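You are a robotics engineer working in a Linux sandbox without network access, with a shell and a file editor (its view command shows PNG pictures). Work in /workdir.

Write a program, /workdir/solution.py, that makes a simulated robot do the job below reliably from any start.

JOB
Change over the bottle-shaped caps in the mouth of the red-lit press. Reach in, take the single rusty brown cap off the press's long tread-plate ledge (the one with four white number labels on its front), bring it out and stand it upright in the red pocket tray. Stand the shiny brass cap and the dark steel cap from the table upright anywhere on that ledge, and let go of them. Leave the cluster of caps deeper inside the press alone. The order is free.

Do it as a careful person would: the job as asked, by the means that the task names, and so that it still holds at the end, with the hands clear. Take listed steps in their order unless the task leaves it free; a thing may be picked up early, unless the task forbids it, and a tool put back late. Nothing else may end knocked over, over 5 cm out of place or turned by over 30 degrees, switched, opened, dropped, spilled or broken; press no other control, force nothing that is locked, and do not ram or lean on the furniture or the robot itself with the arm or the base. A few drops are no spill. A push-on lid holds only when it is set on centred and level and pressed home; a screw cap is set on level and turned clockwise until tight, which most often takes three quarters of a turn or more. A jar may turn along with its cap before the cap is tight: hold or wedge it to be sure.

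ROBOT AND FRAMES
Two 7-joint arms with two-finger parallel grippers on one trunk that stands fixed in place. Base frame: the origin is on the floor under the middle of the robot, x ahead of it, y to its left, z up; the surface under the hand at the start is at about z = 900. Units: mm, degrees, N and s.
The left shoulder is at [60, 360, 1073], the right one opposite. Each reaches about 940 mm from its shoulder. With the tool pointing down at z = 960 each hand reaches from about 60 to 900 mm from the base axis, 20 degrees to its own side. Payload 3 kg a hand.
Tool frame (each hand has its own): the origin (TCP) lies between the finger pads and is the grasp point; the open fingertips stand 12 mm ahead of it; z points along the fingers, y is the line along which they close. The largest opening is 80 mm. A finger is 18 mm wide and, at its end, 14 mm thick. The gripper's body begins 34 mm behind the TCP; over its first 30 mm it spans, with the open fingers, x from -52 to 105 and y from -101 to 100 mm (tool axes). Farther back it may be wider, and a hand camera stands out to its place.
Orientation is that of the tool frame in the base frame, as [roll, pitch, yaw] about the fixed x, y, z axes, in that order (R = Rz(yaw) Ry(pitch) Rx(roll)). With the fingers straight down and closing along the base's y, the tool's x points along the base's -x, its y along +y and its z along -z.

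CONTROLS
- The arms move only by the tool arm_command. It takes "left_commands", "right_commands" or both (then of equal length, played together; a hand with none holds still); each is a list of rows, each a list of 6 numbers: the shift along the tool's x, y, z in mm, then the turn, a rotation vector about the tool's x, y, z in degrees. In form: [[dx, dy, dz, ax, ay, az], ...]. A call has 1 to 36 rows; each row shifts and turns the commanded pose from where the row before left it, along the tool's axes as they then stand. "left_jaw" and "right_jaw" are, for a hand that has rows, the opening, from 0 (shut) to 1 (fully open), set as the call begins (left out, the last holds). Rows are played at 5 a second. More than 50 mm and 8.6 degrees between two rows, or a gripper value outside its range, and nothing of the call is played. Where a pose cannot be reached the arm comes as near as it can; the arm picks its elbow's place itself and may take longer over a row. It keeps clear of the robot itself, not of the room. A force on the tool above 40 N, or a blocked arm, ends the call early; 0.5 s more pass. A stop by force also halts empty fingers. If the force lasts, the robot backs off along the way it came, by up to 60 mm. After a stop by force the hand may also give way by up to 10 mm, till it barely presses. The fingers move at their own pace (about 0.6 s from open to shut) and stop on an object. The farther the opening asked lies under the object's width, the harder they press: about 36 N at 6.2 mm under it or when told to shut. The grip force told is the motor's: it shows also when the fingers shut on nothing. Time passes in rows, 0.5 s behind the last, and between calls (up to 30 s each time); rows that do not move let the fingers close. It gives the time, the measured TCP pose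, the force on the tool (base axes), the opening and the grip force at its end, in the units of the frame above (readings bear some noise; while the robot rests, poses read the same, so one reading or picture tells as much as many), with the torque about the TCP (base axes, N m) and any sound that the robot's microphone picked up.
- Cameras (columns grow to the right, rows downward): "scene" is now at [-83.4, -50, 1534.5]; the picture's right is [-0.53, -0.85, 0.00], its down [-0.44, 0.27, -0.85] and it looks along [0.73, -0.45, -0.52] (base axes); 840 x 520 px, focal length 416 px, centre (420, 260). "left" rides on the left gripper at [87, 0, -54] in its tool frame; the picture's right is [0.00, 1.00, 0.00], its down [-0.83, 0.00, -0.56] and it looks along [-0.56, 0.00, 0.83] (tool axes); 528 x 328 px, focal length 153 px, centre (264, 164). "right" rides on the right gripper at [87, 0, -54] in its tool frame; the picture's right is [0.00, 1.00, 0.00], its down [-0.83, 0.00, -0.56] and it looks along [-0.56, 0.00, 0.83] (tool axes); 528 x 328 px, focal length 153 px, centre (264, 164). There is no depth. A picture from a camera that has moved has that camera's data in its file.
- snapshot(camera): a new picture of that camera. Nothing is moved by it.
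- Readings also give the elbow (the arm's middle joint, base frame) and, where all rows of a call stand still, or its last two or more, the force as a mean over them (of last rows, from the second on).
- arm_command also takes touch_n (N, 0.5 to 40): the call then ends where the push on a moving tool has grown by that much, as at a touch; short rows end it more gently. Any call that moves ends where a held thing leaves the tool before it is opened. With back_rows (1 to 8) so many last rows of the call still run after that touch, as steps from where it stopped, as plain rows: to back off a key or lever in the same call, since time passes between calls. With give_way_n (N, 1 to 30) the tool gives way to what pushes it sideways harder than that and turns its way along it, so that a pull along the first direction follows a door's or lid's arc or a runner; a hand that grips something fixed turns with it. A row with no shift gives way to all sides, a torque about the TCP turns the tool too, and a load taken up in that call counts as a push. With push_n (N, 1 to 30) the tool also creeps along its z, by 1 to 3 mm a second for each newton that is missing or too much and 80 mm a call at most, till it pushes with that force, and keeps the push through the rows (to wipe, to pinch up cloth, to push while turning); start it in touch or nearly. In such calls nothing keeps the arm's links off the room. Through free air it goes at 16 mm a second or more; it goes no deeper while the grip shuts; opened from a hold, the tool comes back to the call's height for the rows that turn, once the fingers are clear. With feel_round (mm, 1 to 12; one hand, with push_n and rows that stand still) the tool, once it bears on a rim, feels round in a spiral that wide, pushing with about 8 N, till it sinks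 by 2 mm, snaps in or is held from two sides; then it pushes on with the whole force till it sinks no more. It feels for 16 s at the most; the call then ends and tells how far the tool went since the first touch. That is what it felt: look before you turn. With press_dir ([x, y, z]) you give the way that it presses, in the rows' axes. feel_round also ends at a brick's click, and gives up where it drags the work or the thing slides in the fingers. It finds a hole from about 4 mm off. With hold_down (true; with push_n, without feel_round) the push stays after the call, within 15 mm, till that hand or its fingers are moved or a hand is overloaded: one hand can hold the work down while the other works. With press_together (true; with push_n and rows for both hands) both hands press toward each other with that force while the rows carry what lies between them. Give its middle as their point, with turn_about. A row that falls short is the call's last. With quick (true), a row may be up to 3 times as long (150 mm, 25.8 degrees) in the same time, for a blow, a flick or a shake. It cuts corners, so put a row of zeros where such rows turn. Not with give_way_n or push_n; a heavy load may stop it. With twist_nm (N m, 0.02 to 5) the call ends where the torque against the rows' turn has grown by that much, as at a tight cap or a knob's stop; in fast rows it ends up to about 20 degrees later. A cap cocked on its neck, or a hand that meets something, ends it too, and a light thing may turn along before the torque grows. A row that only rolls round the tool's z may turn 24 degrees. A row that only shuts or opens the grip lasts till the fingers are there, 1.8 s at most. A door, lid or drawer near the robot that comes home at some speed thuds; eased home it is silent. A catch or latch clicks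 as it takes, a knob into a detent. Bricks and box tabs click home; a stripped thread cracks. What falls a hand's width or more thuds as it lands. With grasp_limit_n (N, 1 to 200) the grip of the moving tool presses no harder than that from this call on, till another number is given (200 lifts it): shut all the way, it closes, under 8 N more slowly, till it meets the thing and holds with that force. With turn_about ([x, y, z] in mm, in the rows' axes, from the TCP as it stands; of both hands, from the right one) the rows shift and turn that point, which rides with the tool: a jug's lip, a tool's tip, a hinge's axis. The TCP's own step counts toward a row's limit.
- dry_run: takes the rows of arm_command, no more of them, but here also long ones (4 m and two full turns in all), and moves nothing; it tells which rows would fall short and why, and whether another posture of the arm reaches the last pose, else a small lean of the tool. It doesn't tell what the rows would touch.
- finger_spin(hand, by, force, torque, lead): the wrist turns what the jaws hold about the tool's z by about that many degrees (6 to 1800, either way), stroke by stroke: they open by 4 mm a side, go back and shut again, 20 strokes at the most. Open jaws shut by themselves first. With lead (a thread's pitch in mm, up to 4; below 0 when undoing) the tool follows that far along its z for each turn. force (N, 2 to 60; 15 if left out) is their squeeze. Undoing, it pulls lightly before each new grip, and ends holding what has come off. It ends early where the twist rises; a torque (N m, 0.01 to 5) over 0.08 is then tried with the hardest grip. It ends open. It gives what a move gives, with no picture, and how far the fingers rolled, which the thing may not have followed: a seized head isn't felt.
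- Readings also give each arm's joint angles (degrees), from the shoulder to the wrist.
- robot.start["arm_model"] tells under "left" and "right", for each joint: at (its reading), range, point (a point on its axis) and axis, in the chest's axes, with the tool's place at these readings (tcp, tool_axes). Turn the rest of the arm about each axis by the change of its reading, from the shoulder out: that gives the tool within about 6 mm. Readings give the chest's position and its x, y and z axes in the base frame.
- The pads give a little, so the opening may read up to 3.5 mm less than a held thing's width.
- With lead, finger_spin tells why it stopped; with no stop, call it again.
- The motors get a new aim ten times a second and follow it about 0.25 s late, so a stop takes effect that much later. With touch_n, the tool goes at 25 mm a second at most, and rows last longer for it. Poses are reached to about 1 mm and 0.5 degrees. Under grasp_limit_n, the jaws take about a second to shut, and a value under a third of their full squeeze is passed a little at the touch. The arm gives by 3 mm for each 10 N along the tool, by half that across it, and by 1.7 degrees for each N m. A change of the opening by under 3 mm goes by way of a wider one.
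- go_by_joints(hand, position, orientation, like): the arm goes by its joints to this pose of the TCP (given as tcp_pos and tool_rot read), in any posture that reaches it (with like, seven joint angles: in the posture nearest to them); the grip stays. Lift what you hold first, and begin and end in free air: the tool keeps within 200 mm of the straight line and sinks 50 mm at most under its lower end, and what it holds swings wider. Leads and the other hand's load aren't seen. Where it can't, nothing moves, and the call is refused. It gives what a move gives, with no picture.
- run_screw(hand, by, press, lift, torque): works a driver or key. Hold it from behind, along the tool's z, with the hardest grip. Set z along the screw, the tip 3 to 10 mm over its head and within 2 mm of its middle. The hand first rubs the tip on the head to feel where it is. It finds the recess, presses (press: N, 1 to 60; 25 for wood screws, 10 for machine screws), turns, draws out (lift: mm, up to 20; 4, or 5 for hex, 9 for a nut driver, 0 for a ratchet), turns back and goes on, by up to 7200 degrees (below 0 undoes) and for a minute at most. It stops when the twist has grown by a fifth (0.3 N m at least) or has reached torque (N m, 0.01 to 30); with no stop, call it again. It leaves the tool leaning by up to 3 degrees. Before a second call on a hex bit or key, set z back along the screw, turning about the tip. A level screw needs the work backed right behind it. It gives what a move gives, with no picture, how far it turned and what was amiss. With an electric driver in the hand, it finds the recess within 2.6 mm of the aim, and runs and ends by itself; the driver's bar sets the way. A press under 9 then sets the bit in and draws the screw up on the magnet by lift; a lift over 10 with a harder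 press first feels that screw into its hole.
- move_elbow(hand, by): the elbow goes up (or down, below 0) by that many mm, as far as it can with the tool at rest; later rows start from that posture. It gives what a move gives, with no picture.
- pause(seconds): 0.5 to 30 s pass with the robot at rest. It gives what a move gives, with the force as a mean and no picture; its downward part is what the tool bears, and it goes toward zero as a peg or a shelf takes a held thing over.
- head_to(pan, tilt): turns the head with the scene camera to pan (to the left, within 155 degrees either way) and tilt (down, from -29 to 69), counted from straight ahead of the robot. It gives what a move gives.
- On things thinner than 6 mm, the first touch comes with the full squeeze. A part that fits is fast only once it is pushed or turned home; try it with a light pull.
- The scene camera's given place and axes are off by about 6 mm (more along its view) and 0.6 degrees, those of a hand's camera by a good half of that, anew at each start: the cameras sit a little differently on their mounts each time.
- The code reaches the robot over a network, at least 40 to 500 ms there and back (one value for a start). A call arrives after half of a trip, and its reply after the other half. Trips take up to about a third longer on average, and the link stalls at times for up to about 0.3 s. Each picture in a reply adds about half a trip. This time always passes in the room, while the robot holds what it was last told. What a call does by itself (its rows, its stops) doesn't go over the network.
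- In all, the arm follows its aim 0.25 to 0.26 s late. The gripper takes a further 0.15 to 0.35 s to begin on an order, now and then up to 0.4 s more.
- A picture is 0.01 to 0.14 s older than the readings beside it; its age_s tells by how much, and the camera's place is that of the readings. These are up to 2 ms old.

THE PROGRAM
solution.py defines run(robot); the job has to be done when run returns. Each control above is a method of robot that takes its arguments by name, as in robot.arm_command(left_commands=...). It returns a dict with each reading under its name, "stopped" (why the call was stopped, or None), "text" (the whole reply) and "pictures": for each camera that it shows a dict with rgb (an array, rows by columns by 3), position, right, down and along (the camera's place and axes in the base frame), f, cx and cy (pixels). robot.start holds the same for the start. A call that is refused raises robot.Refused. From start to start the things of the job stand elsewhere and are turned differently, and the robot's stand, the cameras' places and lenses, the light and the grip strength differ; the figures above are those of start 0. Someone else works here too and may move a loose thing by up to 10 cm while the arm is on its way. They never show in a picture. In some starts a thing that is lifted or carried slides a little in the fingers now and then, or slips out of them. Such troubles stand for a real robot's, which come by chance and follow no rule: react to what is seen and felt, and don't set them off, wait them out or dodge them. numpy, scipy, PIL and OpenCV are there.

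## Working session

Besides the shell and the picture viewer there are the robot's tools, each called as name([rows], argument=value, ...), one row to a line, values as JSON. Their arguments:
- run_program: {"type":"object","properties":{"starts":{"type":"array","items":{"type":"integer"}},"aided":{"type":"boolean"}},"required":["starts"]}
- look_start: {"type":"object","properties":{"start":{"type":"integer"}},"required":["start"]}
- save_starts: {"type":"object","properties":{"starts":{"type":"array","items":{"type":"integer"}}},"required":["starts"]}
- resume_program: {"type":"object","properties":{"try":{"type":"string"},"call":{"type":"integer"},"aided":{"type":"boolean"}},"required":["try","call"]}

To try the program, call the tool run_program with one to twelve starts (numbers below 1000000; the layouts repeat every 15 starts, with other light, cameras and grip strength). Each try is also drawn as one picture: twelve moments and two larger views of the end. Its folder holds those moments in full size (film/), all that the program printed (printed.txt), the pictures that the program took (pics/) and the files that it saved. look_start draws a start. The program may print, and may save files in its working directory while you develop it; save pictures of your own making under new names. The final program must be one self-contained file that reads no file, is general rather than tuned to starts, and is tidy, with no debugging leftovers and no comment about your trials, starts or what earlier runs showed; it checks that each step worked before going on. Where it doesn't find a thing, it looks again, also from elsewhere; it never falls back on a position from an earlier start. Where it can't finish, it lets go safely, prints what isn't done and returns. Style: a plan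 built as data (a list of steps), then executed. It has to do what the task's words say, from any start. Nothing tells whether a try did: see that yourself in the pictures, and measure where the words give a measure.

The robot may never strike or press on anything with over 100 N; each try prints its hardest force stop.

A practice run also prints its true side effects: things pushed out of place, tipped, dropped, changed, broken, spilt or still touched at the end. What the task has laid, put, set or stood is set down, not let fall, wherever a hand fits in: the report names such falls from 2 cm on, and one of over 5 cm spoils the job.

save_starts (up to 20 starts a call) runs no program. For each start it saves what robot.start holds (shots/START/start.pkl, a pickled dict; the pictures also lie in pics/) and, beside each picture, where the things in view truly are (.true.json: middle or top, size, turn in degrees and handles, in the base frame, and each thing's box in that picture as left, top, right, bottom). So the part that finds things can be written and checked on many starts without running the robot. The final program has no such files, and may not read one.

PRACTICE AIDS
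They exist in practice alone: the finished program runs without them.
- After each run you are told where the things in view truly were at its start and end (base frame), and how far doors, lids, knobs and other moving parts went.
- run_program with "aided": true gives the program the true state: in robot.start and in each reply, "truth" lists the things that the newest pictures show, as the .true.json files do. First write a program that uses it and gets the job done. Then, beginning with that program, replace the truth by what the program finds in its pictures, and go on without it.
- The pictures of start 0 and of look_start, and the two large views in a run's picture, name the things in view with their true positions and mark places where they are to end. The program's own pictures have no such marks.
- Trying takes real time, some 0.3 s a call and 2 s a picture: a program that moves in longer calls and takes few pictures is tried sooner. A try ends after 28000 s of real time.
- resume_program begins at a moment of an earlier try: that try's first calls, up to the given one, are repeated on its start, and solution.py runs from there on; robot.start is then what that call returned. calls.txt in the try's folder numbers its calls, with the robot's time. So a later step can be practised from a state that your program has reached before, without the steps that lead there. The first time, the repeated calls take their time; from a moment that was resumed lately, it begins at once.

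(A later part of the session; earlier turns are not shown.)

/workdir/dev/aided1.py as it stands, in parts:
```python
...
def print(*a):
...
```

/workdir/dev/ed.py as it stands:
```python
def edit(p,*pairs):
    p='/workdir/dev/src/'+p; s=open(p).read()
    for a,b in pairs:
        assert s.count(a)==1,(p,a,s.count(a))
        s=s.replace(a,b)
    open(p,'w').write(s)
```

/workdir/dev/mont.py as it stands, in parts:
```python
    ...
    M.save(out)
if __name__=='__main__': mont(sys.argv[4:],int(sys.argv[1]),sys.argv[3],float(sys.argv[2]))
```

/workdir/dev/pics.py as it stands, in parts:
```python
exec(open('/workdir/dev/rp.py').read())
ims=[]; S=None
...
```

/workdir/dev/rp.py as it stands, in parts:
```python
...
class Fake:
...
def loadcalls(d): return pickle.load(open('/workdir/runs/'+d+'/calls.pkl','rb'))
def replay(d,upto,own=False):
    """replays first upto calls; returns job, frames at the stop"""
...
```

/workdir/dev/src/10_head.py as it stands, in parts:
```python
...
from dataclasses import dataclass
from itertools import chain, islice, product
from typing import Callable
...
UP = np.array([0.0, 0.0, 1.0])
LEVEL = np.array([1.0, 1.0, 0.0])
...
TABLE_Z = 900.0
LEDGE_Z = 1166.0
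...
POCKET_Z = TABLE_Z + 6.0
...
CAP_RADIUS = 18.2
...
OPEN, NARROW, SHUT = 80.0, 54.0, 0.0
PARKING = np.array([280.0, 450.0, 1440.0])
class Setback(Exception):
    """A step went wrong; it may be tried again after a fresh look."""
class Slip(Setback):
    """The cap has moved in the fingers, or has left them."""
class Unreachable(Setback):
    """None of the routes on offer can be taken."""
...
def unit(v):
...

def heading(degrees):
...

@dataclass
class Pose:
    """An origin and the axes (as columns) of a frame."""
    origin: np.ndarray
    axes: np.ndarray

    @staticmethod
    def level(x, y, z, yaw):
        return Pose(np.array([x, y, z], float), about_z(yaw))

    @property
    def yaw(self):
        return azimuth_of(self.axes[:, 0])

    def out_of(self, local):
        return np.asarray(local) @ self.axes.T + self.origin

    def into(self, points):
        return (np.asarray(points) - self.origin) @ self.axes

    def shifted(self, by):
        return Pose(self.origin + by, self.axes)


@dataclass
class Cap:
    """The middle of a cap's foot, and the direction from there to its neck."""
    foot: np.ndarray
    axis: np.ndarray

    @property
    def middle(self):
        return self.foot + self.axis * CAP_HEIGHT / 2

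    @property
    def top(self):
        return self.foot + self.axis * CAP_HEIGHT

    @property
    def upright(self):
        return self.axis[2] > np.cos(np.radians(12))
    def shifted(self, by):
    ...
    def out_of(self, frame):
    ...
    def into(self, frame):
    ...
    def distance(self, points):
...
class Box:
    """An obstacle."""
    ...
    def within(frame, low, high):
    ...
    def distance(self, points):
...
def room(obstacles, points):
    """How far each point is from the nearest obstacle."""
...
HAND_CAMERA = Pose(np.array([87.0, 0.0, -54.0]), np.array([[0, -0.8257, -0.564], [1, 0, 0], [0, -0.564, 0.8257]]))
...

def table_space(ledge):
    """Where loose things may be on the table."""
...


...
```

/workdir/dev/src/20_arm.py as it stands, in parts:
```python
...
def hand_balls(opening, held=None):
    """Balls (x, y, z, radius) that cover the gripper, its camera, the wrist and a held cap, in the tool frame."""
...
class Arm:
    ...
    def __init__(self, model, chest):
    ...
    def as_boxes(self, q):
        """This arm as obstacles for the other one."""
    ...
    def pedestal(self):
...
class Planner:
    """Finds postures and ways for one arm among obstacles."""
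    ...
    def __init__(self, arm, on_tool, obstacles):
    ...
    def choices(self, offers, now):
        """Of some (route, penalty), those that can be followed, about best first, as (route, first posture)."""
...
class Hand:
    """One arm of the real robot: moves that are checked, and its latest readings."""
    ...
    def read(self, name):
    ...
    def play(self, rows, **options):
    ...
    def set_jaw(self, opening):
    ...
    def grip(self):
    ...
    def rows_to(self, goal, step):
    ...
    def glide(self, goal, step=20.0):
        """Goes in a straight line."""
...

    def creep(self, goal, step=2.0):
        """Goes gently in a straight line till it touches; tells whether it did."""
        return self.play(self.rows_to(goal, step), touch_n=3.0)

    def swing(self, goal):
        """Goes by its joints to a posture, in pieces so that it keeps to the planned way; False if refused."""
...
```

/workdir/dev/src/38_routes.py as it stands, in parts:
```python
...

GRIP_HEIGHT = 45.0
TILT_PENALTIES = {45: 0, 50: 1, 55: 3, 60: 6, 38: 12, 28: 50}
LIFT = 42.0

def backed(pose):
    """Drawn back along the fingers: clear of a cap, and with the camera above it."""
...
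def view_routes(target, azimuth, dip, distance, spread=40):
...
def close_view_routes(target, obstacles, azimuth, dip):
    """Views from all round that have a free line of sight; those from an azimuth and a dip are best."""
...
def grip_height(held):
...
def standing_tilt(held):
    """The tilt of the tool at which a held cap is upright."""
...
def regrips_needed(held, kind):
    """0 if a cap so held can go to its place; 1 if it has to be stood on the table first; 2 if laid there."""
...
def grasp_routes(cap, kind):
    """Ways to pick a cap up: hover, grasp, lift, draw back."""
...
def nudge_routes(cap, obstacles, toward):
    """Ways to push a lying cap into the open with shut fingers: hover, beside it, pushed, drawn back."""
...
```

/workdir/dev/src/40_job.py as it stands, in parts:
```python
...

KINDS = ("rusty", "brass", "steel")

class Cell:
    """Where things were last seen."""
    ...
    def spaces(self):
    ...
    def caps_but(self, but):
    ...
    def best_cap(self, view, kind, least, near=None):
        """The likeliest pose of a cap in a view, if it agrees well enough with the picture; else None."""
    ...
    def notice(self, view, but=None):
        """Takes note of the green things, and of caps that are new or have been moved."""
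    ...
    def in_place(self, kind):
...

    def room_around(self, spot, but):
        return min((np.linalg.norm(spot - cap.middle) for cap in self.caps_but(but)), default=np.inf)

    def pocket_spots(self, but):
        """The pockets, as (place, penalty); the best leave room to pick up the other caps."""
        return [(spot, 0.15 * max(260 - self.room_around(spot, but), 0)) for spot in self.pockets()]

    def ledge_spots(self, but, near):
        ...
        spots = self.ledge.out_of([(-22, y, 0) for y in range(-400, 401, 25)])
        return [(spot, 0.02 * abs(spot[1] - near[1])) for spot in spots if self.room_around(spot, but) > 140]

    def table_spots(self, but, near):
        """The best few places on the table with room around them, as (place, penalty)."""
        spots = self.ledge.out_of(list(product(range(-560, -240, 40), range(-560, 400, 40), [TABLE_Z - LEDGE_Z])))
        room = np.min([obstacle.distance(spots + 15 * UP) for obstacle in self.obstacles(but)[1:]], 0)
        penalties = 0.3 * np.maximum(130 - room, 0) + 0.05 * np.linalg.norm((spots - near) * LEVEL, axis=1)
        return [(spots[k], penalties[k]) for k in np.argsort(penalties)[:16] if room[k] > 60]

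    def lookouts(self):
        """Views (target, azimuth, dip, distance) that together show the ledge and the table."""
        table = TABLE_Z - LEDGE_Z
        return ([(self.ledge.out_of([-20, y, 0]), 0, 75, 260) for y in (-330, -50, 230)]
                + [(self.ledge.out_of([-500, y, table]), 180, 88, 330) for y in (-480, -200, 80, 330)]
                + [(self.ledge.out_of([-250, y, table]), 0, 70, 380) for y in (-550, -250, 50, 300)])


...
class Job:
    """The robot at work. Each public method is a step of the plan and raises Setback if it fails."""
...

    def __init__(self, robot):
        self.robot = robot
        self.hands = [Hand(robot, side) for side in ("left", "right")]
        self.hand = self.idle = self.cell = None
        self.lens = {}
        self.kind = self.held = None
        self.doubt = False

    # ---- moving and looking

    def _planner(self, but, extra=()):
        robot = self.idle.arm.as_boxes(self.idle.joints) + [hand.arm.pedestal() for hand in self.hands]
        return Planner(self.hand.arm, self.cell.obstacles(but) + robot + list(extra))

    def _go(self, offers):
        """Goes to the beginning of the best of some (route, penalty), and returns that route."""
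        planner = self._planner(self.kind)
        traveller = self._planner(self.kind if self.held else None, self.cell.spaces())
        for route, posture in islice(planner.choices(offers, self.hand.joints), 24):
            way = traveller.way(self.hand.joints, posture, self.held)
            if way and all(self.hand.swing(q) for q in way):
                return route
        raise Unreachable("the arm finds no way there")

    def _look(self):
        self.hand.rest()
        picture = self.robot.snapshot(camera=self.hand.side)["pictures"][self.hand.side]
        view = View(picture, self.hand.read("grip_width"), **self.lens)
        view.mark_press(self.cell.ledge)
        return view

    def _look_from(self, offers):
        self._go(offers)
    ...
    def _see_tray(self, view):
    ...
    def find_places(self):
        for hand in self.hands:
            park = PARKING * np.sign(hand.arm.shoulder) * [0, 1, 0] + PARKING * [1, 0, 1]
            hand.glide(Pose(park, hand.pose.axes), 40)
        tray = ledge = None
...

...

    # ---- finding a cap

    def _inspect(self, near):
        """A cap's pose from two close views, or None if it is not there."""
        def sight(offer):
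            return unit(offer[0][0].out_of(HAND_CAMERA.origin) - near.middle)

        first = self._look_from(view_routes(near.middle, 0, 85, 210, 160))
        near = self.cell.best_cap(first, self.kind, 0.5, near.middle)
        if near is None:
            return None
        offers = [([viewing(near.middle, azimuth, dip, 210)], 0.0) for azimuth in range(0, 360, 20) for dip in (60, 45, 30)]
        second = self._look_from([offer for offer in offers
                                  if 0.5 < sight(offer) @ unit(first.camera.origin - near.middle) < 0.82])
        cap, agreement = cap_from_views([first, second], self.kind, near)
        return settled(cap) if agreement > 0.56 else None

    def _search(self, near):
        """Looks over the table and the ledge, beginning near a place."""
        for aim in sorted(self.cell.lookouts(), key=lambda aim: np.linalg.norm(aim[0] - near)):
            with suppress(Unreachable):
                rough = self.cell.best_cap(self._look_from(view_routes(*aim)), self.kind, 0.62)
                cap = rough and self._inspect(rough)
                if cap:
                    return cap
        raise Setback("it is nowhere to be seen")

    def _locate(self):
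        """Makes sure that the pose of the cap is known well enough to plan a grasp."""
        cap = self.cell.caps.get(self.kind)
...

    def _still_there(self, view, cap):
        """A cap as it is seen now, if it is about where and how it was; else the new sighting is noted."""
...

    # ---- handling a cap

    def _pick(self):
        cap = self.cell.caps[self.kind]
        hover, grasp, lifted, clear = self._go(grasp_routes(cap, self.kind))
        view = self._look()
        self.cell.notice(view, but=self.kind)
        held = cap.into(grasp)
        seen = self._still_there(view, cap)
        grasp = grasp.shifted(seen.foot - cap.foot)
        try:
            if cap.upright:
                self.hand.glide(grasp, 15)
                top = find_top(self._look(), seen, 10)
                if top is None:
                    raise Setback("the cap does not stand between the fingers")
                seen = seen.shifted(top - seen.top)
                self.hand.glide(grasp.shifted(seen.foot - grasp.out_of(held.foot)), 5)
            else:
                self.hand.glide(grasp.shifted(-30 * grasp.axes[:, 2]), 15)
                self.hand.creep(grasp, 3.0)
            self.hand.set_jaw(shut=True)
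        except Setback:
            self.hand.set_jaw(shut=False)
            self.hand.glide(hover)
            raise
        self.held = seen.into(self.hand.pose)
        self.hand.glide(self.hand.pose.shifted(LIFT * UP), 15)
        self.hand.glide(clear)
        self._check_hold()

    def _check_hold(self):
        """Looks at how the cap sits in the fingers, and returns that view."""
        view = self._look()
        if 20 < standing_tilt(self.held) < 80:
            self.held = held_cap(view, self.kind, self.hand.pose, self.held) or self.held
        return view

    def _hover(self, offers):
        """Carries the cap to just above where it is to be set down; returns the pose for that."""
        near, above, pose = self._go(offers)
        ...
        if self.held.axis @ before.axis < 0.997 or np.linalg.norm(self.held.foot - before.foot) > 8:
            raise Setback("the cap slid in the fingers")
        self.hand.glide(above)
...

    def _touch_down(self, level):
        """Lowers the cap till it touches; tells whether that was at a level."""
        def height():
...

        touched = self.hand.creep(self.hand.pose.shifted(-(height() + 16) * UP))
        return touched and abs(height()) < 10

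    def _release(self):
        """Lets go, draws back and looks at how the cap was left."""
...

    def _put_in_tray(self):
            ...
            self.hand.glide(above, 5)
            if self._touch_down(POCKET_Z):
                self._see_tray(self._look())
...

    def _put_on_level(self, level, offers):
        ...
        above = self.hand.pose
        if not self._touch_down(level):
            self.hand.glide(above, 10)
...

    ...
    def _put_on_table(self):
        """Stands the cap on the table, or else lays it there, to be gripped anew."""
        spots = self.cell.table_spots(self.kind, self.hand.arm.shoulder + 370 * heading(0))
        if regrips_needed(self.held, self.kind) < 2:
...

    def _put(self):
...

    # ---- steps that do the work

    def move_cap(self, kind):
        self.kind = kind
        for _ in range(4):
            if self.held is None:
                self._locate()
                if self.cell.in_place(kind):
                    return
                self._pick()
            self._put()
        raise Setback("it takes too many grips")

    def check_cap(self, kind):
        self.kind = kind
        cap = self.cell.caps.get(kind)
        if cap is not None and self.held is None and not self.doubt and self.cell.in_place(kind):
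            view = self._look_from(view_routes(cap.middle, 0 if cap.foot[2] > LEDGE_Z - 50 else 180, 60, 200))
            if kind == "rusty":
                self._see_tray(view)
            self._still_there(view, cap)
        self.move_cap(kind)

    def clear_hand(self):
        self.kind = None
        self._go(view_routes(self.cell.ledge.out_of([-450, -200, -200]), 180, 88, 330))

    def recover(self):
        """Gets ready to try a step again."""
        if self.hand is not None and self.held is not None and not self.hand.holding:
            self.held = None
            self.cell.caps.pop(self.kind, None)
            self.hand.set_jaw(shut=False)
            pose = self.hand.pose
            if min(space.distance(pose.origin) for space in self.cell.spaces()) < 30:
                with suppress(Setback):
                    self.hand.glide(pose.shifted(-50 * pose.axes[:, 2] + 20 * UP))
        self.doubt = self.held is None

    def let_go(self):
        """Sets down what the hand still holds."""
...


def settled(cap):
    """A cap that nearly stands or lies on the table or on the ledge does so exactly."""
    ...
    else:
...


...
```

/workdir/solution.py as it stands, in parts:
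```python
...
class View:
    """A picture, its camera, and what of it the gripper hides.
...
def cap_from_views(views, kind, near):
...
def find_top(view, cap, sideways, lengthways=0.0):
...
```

```bash
cd /workdir/dev; python - <<'E'
exec(open('/workdir/dev/ed.py').read())
edit('10_head.py',('''def table_space(ledge):''','''def brinks(ledge):
    """The edges over which a cap could roll."""
    table = TABLE_Z - LEDGE_Z
    return [Box.within(ledge, (-900, -2000, table), (-650, 2000, table + 60)),
            Box.within(ledge, (40, -510, 0), (90, 530, 60))]


def table_space(ledge):'''))
edit('20_arm.py',('''    def creep(self, goal, step=2.0):
        """Goes gently in a straight line till it touches; tells whether it did."""
        return self.play(self.rows_to(goal, step), touch_n=3.0)
''','''    def creep(self, goal, step=2.0, touch=3.0):
        """Goes gently in a straight line till it touches; tells whether it did."""
        return self.play(self.rows_to(goal, step), touch_n=touch)
'''))
edit('38_routes.py',("GRIP_HEIGHT = 45.0\n","GRIP_HEIGHT = 45.0\nNECK_GRIP_HEIGHT = 82.0\n"))
edit('40_job.py',
('KINDS = ("rusty", "brass", "steel")','KINDS = {"rusty": "in the tray", "brass": "on the ledge", "steel": "on the ledge"}'),
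("        room = np.min([obstacle.distance(spots + 15 * UP) for obstacle in self.obstacles(but)[1:]], 0)\n        penalties = 0.3 * np.maximum(130 - room, 0)",
 "        free = room(self.obstacles(but)[1:], spots + 15 * UP)\n        penalties = 0.3 * np.maximum(130 - free, 0)"),
("if room[k] > 60]","if free[k] > 60]"),
('''    def room_around(self, spot, but):
        return min((np.linalg.norm(spot - cap.middle) for cap in self.caps_but(but)), default=np.inf)
''','''    def nearest_cap(self, spot, but):
        return min((np.linalg.norm(spot - cap.middle) for cap in self.caps_but(but)), default=np.inf)
'''),
("260 - self.room_around(spot, but)","260 - self.nearest_cap(spot, but)"),
("if self.room_around(spot, but) > 140","if self.nearest_cap(spot, but) > 140"),
('''    def lookouts(self):
        """Views (target, azimuth, dip, distance) that together show the ledge and the table."""
        table = TABLE_Z - LEDGE_Z
        return ([(self.ledge.out_of([-20, y, 0]), 0, 75, 260) for y in (-330, -50, 230)]
                + [(self.ledge.out_of([-500, y, table]), 180, 88, 330) for y in (-480, -200, 80, 330)]
                + [(self.ledge.out_of([-250, y, table]), 0, 70, 380) for y in (-550, -250, 50, 300)])
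''','''    def lookouts(self, offset):
        """Views (target, azimuth, dip, distance) that together show the ledge, the table, and what is under the ledge."""
        table = TABLE_Z - LEDGE_Z
        rows = [(-20, 0, (-330, -50, 230), (0, 75, 260)),
                (-500, table, (-480, -200, 80, 330), (180, 88, 330)),
                (-250, table, (-550, -250, 50, 300), (0, 70, 380)),
                (-50, table, (-450, -180, 90), (0, 45, 300))]
        return [(self.ledge.out_of([x, y + offset, z]), *aim) for x, z, ys, aim in rows for y in ys]
'''))
s=open('src/40_job.py').read()
a=s.index('    def __init__(self, robot):'); b=s.index('    def _look(self):')
s=s[:a]+'''    def __init__(self, robot):
        self.robot = robot
        self.hands = [Hand(robot, side) for side in ("left", "right")]
        self.hand = self.idle = self.cell = None
        self.lens = {}
        self.kind = None        # the cap that is being worked on
        self.held = None        # its pose in the tool frame, while it is gripped
        self.doubt = False      # whether it may have moved since it was seen
        self.checked = set()    # the caps that were seen in their places after the last grip
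        self.search_offsets = cycle((0, 100, -100))

    # ---- moving and looking

    def _planner(self, on_tool, but, extra=()):
        robot = self.idle.arm.as_boxes(self.idle.joints) + [hand.arm.pedestal() for hand in self.hands]
        return Planner(self.hand.arm, on_tool, self.cell.obstacles(but) + robot + list(extra))

    def _go(self, offers, opening=OPEN):
        """Goes to the beginning of the best of some (route, penalty), and returns that route."""
        planner = self._planner(hand_balls(opening), self.kind)
        traveller = self._planner(hand_balls(OPEN, self.held), self.kind if self.held else None, self.cell.spaces())
        for route, posture in islice(planner.choices(offers, self.hand.joints), 24):
            way = traveller.way(self.hand.joints, posture)
            if way and all(self.hand.swing(q) for q in way):
                return route
        raise Unreachable("the arm finds no way there")

    def _home(self):
        """The place on the table where the hand works most easily."""
        return self.hand.arm.shoulder * LEVEL + (370, 0, TABLE_Z)

'''+s[b:]
s=s.replace('View(picture, self.hand.read("grip_width"), **self.lens)','View(picture, self.hand.width, **self.lens)')
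s=s.replace('''            park = PARKING * np.sign(hand.arm.shoulder) * [0, 1, 0] + PARKING * [1, 0, 1]
            hand.glide(Pose(park, hand.pose.axes), 40)''','''            hand.glide(Pose(PARKING * (1, np.sign(hand.arm.shoulder[1]), 1), hand.pose.axes), 40)''')
a=s.index('    # ---- finding a cap'); b=s.index('    def _locate(self):')
s=s[:a]+'''    # ---- finding a cap

    def _close_views(self, cap, dip):
        return close_view_routes(cap.middle, self.cell.obstacles(self.kind), 0, dip)

    def _inspect(self, near):
        """A cap's pose from two close views, or None if it is not there."""
        first = self._look_from(self._close_views(near, 85))
        near = self.cell.best_cap(first, self.kind, 0.5, near.middle)
        if near is None:
            return None
        sight = unit(first.camera.origin - near.middle)
        second = self._look_from([(route, penalty) for route, penalty in self._close_views(near, 50)
                                  if 0.5 < unit(route[0].out_of(HAND_CAMERA.origin) - near.middle) @ sight < 0.85])
        cap, agreement = cap_from_views([first, second], self.kind, near)
        return settled(cap) if agreement > 0.56 else None

    def _search(self, near):
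        """Looks over the table and the ledge, beginning near a place."""
        lookouts = self.cell.lookouts(next(self.search_offsets))
        for aim in sorted(lookouts, key=lambda aim: np.linalg.norm(aim[0] - near)):
            with suppress(Unreachable):
                rough = self.cell.best_cap(self._look_from(view_routes(*aim)), self.kind, 0.62)
                cap = rough and self._inspect(rough)
                if cap:
                    return cap
        raise Setback("it is nowhere to be seen")

'''+s[b:]
a=s.index('    # ---- handling a cap'); b=s.index('    def _hover(self, offers):')
s=s[:a]+'''    # ---- handling a cap

    def _close_on_standing(self, cap, grasp):
        """Goes round an upright cap, centres on it by its bore and grips it; returns its pose."""
        self.hand.glide(grasp, 15)
        top = find_top(self._look(), cap, 10)
        if top is None:
            raise Setback("the cap does not stand between the fingers")
        self.hand.glide(grasp.shifted(top - cap.top), 5)
        self.hand.grip()
        return cap.shifted(top - cap.top)

    def _close_on_lying(self, cap, grasp):
        """Feels its way round a lying cap and grips it; returns its pose."""
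        self.hand.set_jaw(NARROW)
        self.hand.glide(grasp.shifted(-40 * grasp.axes[:, 2]), 15)
        if self.hand.creep(grasp, 3.0) and np.linalg.norm(self.hand.pose.origin - grasp.origin) > 8:
            raise Setback("the fingers met something beside the cap")
        self.hand.grip()
        return cap

    def _pick(self):
        cap = self.cell.caps[self.kind]
        hover, grasp, _, clear = self._go(grasp_routes(cap, self.kind), OPEN if cap.upright else NARROW)
        view = self._look()
        self.cell.notice(view, but=self.kind)
        seen = self._still_there(view, cap)
        close_on = self._close_on_standing if cap.upright else self._close_on_lying
        self.checked.clear()
        try:
            self.held = close_on(seen, grasp.shifted(seen.foot - cap.foot)).into(self.hand.pose)
        except Setback:
            self.hand.set_jaw(OPEN if cap.upright else NARROW)
            self.hand.glide(hover)
            raise
        gripped = self.hand.pose
        self.hand.glide(gripped.shifted(LIFT * UP), 15)
        if self._caught_by_neck():
            self.hand.creep(gripped)
            self._release()
            raise Slip("the cap slid down to its neck, and was set back")
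        self.hand.glide(clear)
        self._check_hold()

    def _nudge(self):
        """Pushes a lying cap out of a place where the fingers cannot get round it."""
        cap = self.cell.caps[self.kind]
        obstacles = self.cell.obstacles(self.kind) + brinks(self.cell.ledge)
        hover, beside, pushed, clear = self._go(nudge_routes(cap, obstacles, self._home()), SHUT)
        seen = self._still_there(self._look(), cap)
        self.doubt = True
        self.hand.set_jaw(SHUT)
        if not self.hand.creep(beside.shifted(seen.foot - cap.foot), 5.0):
            self.hand.creep(pushed.shifted(seen.foot - cap.foot), 5.0, touch=8.0)
            self.cell.caps[self.kind] = seen.shifted((self.hand.pose.origin - beside.origin) * LEVEL)
            hover = backed(self.hand.pose).shifted(clear.origin - backed(pushed).origin)
        self.hand.glide(hover)
        self.hand.set_jaw(OPEN)

    def _caught_by_neck(self):
        """Tells whether the cap has newly dropped in the fingers, so that they pinch its neck."""
        dropped = self.hand.width < 1.5 * CAP_RADIUS and grip_height(self.held) < 62
        if dropped:
            self.held = self.held.shifted((grip_height(self.held) - NECK_GRIP_HEIGHT) * self.held.axis)
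        return dropped

    def _check_hold(self):
        """Looks at how the cap sits in the fingers, and returns that view."""
        view = self._look()
        self._caught_by_neck()
        if 20 < standing_tilt(self.held) < 80:
            self.held = held_cap(view, self.kind, self.hand.pose, self.held) or self.held
        return view

'''+s[b:]
open('src/40_job.py','w').write(s)
edit('40_job.py',
('raise Setback("the cap slid in the fingers")','raise Slip("the cap slid in the fingers")'),
('''        touched = self.hand.creep(self.hand.pose.shifted(-(height() + 16) * UP))
        return touched and abs(height()) < 10
''','''        self._caught_by_neck()
        touched = self.hand.creep(self.hand.pose.shifted(-(height() + slack + 6) * UP))
        return touched and abs(height()) < slack
'''),
("    def _touch_down(self, level):","    def _touch_down(self, level, slack):"),
('tells whether that was at a level."""','tells whether that was within so many mm of a level."""'),
("self._touch_down(POCKET_Z)","self._touch_down(POCKET_Z, 10)"),
("self._touch_down(level):","self._touch_down(level, 16):"),
('''        self.hand.set_jaw(shut=False)
        self.hand.glide(backed(self.hand.pose))''','''        self.hand.set_jaw(OPEN)
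        self.hand.glide(backed(self.hand.pose))'''),
("self.cell.table_spots(self.kind, self.hand.arm.shoulder + 370 * heading(0))","self.cell.table_spots(self.kind, self._home())"),
)
s=open('src/40_job.py').read()
a=s.index('    # ---- steps that do the work'); b=s.index('def settled(cap):')
s=s[:a]+'''    # ---- steps that do the work

    def move_cap(self, kind):
        self.kind = kind
        for _ in range(6):
            if self.held is not None:
                self._put()
                continue
            self._locate()
            if self.cell.in_place(kind):
                return
            try:
                self._pick()
            except Unreachable:
                if self.cell.caps[kind].upright:
                    raise
                self._nudge()
        raise Setback("it takes too many grips")

    def check_cap(self, kind):
        """Looks at a cap once more, and puts it right if need be."""
        if kind in self.checked:
            return
        self.kind = kind
        if self.held is None and not self.doubt and kind in self.cell.caps and self.cell.in_place(kind):
            view = self._look_from(self._close_views(self.cell.caps[kind], 70))
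            if kind == "rusty":
                self._see_tray(view)
            self._still_there(view, self.cell.caps[kind])
        self.move_cap(kind)
        self.checked.add(kind)

    def clear_hand(self):
        self.kind = None
        self._go(view_routes(self._home(), 180, 88, 400))

    def recover(self):
        """Gets ready to try a step again."""
        if self.hand is not None and not self.hand.holding:
            if self.held is not None:
                self.held = None
                self.cell.caps.pop(self.kind, None)
            self.hand.gripping = False
            pose = self.hand.pose
            with suppress(Setback):
                if room(self.cell.spaces(), pose.origin) < 30:
                    self.hand.glide(pose.shifted(-50 * pose.axes[:, 2] + 20 * UP))
            self.hand.set_jaw(OPEN)
        self.doubt = self.held is None

    def let_go(self):
        """Sets down what the hand still holds."""
        if self.held is not None:
            with suppress(Setback):
                self._put_on_table()
        if self.held is not None:
            with suppress(Setback):
                self.hand.creep(self.hand.pose.shifted((TABLE_Z - self.hand.pose.origin[2]) * UP))
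                self._release()
        self.recover()
        self.doubt = False


'''+s[b:]
a=s.index('@dataclass\nclass Step')
s=s[:a]+'''@dataclass
class Step:
    what: str
    action: Callable
    arguments: tuple = ()
    tries: int = 5
    vital: bool = False


MOST_SLIPS = 20
MOVES = [Step(f"stand the {kind} cap {KINDS[kind]}", Job.move_cap, (kind,)) for kind in ("rusty", "steel", "brass")]
CHECKS = [Step(f"check the {kind} cap", Job.check_cap, (kind,), tries=3) for kind in ("brass", "steel", "rusty")]
PLAN = [
    Step("find the tray and the ledge", Job.find_places, tries=2, vital=True),
    Step("calibrate the hand's camera on the tray", Job.calibrate_camera, tries=3, vital=True),
    Step("measure the ledge", Job.measure_ledge, tries=2, vital=True),
    *MOVES,
    *CHECKS,
    *CHECKS,    # these look again only if a cap had to be put right in between
    Step("take the hand clear", Job.clear_hand, tries=2),
]


def carry_out(job, step):
    """Tries a step till it works; tells whether it did."""
    failures = slips = 0
    while failures < step.tries and slips < MOST_SLIPS:
        try:
            step.action(job, *step.arguments)
            return True
        except Setback as setback:
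            print(f"{step.what}: {setback}")
            slips += isinstance(setback, Slip)
            failures += not isinstance(setback, Slip)
            job.recover()
    job.let_go()
    return False


def run(robot):
    job = Job(robot)
    for step in PLAN:
        if not carry_out(job, step) and step.vital:
            break
    undone = [f"the {kind} cap is not known to stand {place}" for kind, place in KINDS.items() if kind not in job.checked]
    print("Not done: " + "; ".join(undone) if undone else "All three caps stand in their places.")
'''
open('src/40_job.py','w').write(s)
edit('10_head.py',("import chain, islice","import chain, cycle, islice"))
E
./build.sh dev; python -m pyflakes ../solution.py 2>/dev/null | head; grep -n "HAND_BALLS\|shut=" src/*.py
cat > feas.py <<'E'
exec(open('/workdir/dev/rp.py').read())
job,fr=replay('009_start14',56,own=True); old=job
start,calls=loadcalls('009_start14')
job=Job(Fake(start,calls,0)); job.hand,job.idle=job.hands[1],job.hands[0]
for h in job.hands: h.readings=old.hand.readings
job.cell=Cell(Pose(old.cell.tray.origin,old.cell.tray.axes),Pose(old.cell.ledge.origin,old.cell.ledge.axes))
job.cell.clutter.taken,job.cell.clutter.nearest,job.cell.clutter.grid=old.cell.clutter.taken,old.cell.clutter.nearest,old.cell.clutter.grid
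job.cell.caps={k:Cap(c.foot,c.axis) for k,c in old.cell.caps.items()}; job.kind='steel'
def plan(offers,opening=OPEN):
    pl=job._planner(hand_balls(opening),job.kind); tr=job._planner(hand_balls(OPEN,job.held),job.kind if job.held else None,job.cell.spaces())
    for route,q in islice(pl.choices(offers,job.hand.joints),24):
        if tr.way(job.hand.joints,q): return route
def lying(dx,dy,az,level=TABLE_Z): return Cap(job.cell.ledge.out_of([dx,dy,level-LEDGE_Z+18.2])-39*heading(az),heading(az))
def verdict(cap):
    job.cell.caps['steel']=cap; r=plan(grasp_routes(cap,'steel'),NARROW)
    if r: 
        h=cap.into(r[1]); return 's' if abs(h.axis[1])>0.1 else str(regrips_needed(h,'steel'))
    return 'n' if plan(nudge_routes(cap,job.cell.obstacles('steel')+brinks(job.cell.ledge),job._home()),SHUT) else '-'
if __name__=='__main__':
    t=time.time()
    cap=lying(-325,-41,32); print('by the sponge',verdict(cap),time.time()-t)
    r=plan(nudge_routes(cap,job.cell.obstacles('steel')+brinks(job.cell.ledge),job._home()),SHUT); print(r and (r[1].origin,r[2].origin,r[1].axes[:,2]))
    for dx,dy,level in eval(sys.argv[1]):
        print(dx,dy,level,' '.join(verdict(lying(dx,dy,az,level)) for az in range(0,360,30)),'view',plan(job._close_views(lying(dx,dy,0,level),85)) is not None,flush=True)
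    print(time.time()-t)
E
(python feas.py '[(x,-200,900) for x in (30,-20,-70,-120,-200)]+[(-620,100,900),(-450,120,900)]' > /tmp/o1.txt 2>&1 & python feas.py '[(x,-300,1166) for x in (-45,0,40)]+[(-200,100,900),(-550,350,900),(-200,-500,900),(-640,-130,900)]' > /tmp/o2.txt 2>&1; wait); cat /tmp/o1.txt /tmp/o2.txt
```

```text
1636 lines
by the sponge n 1.8981852531433105
(array([580.57, -58.72, 920.2 ]), array([522.9 , -94.76, 920.2 ]), array([-0.,  0., -1.]))
30 -200 900 - - - - - - - - - - - - view True
-20 -200 900 - - - - - - - - - - - - view True
-70 -200 900 2 2 2 n n 0 0 0 n n 2 2 view True
-120 -200 900 2 2 2 s 0 0 0 0 0 s 2 2 view True
-200 -200 900 2 2 2 0 1 1 1 1 0 0 2 2 view True
-620 100 900 0 0 0 0 0 0 0 0 0 0 0 0 view True
-450 120 900 2 0 2 0 2 0 0 0 0 0 0 0 view True
157.6381208896637
by the sponge n 1.8982570171356201
(array([580.57, -58.72, 920.2 ]), array([522.9 , -94.76, 920.2 ]), array([-0.,  0., -1.]))
-45 -300 1166 2 - - n s 2 0 2 s n - - view True
0 -300 1166 2 2 s s s 2 0 2 s s s 2 view True
40 -300 1166 2 s s n s 2 0 s s n s 2 view True
-200 100 900 2 2 2 2 0 0 0 0 0 0 2 2 view True
-550 350 900 0 1 2 1 2 2 1 0 0 0 0 1 view True
-200 -500 900 2 s s 2 2 1 2 2 s s 1 2 view True
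-640 -130 900 1 0 0 0 0 2 2 2 2 2 2 2 view True
167.0747799873352
```

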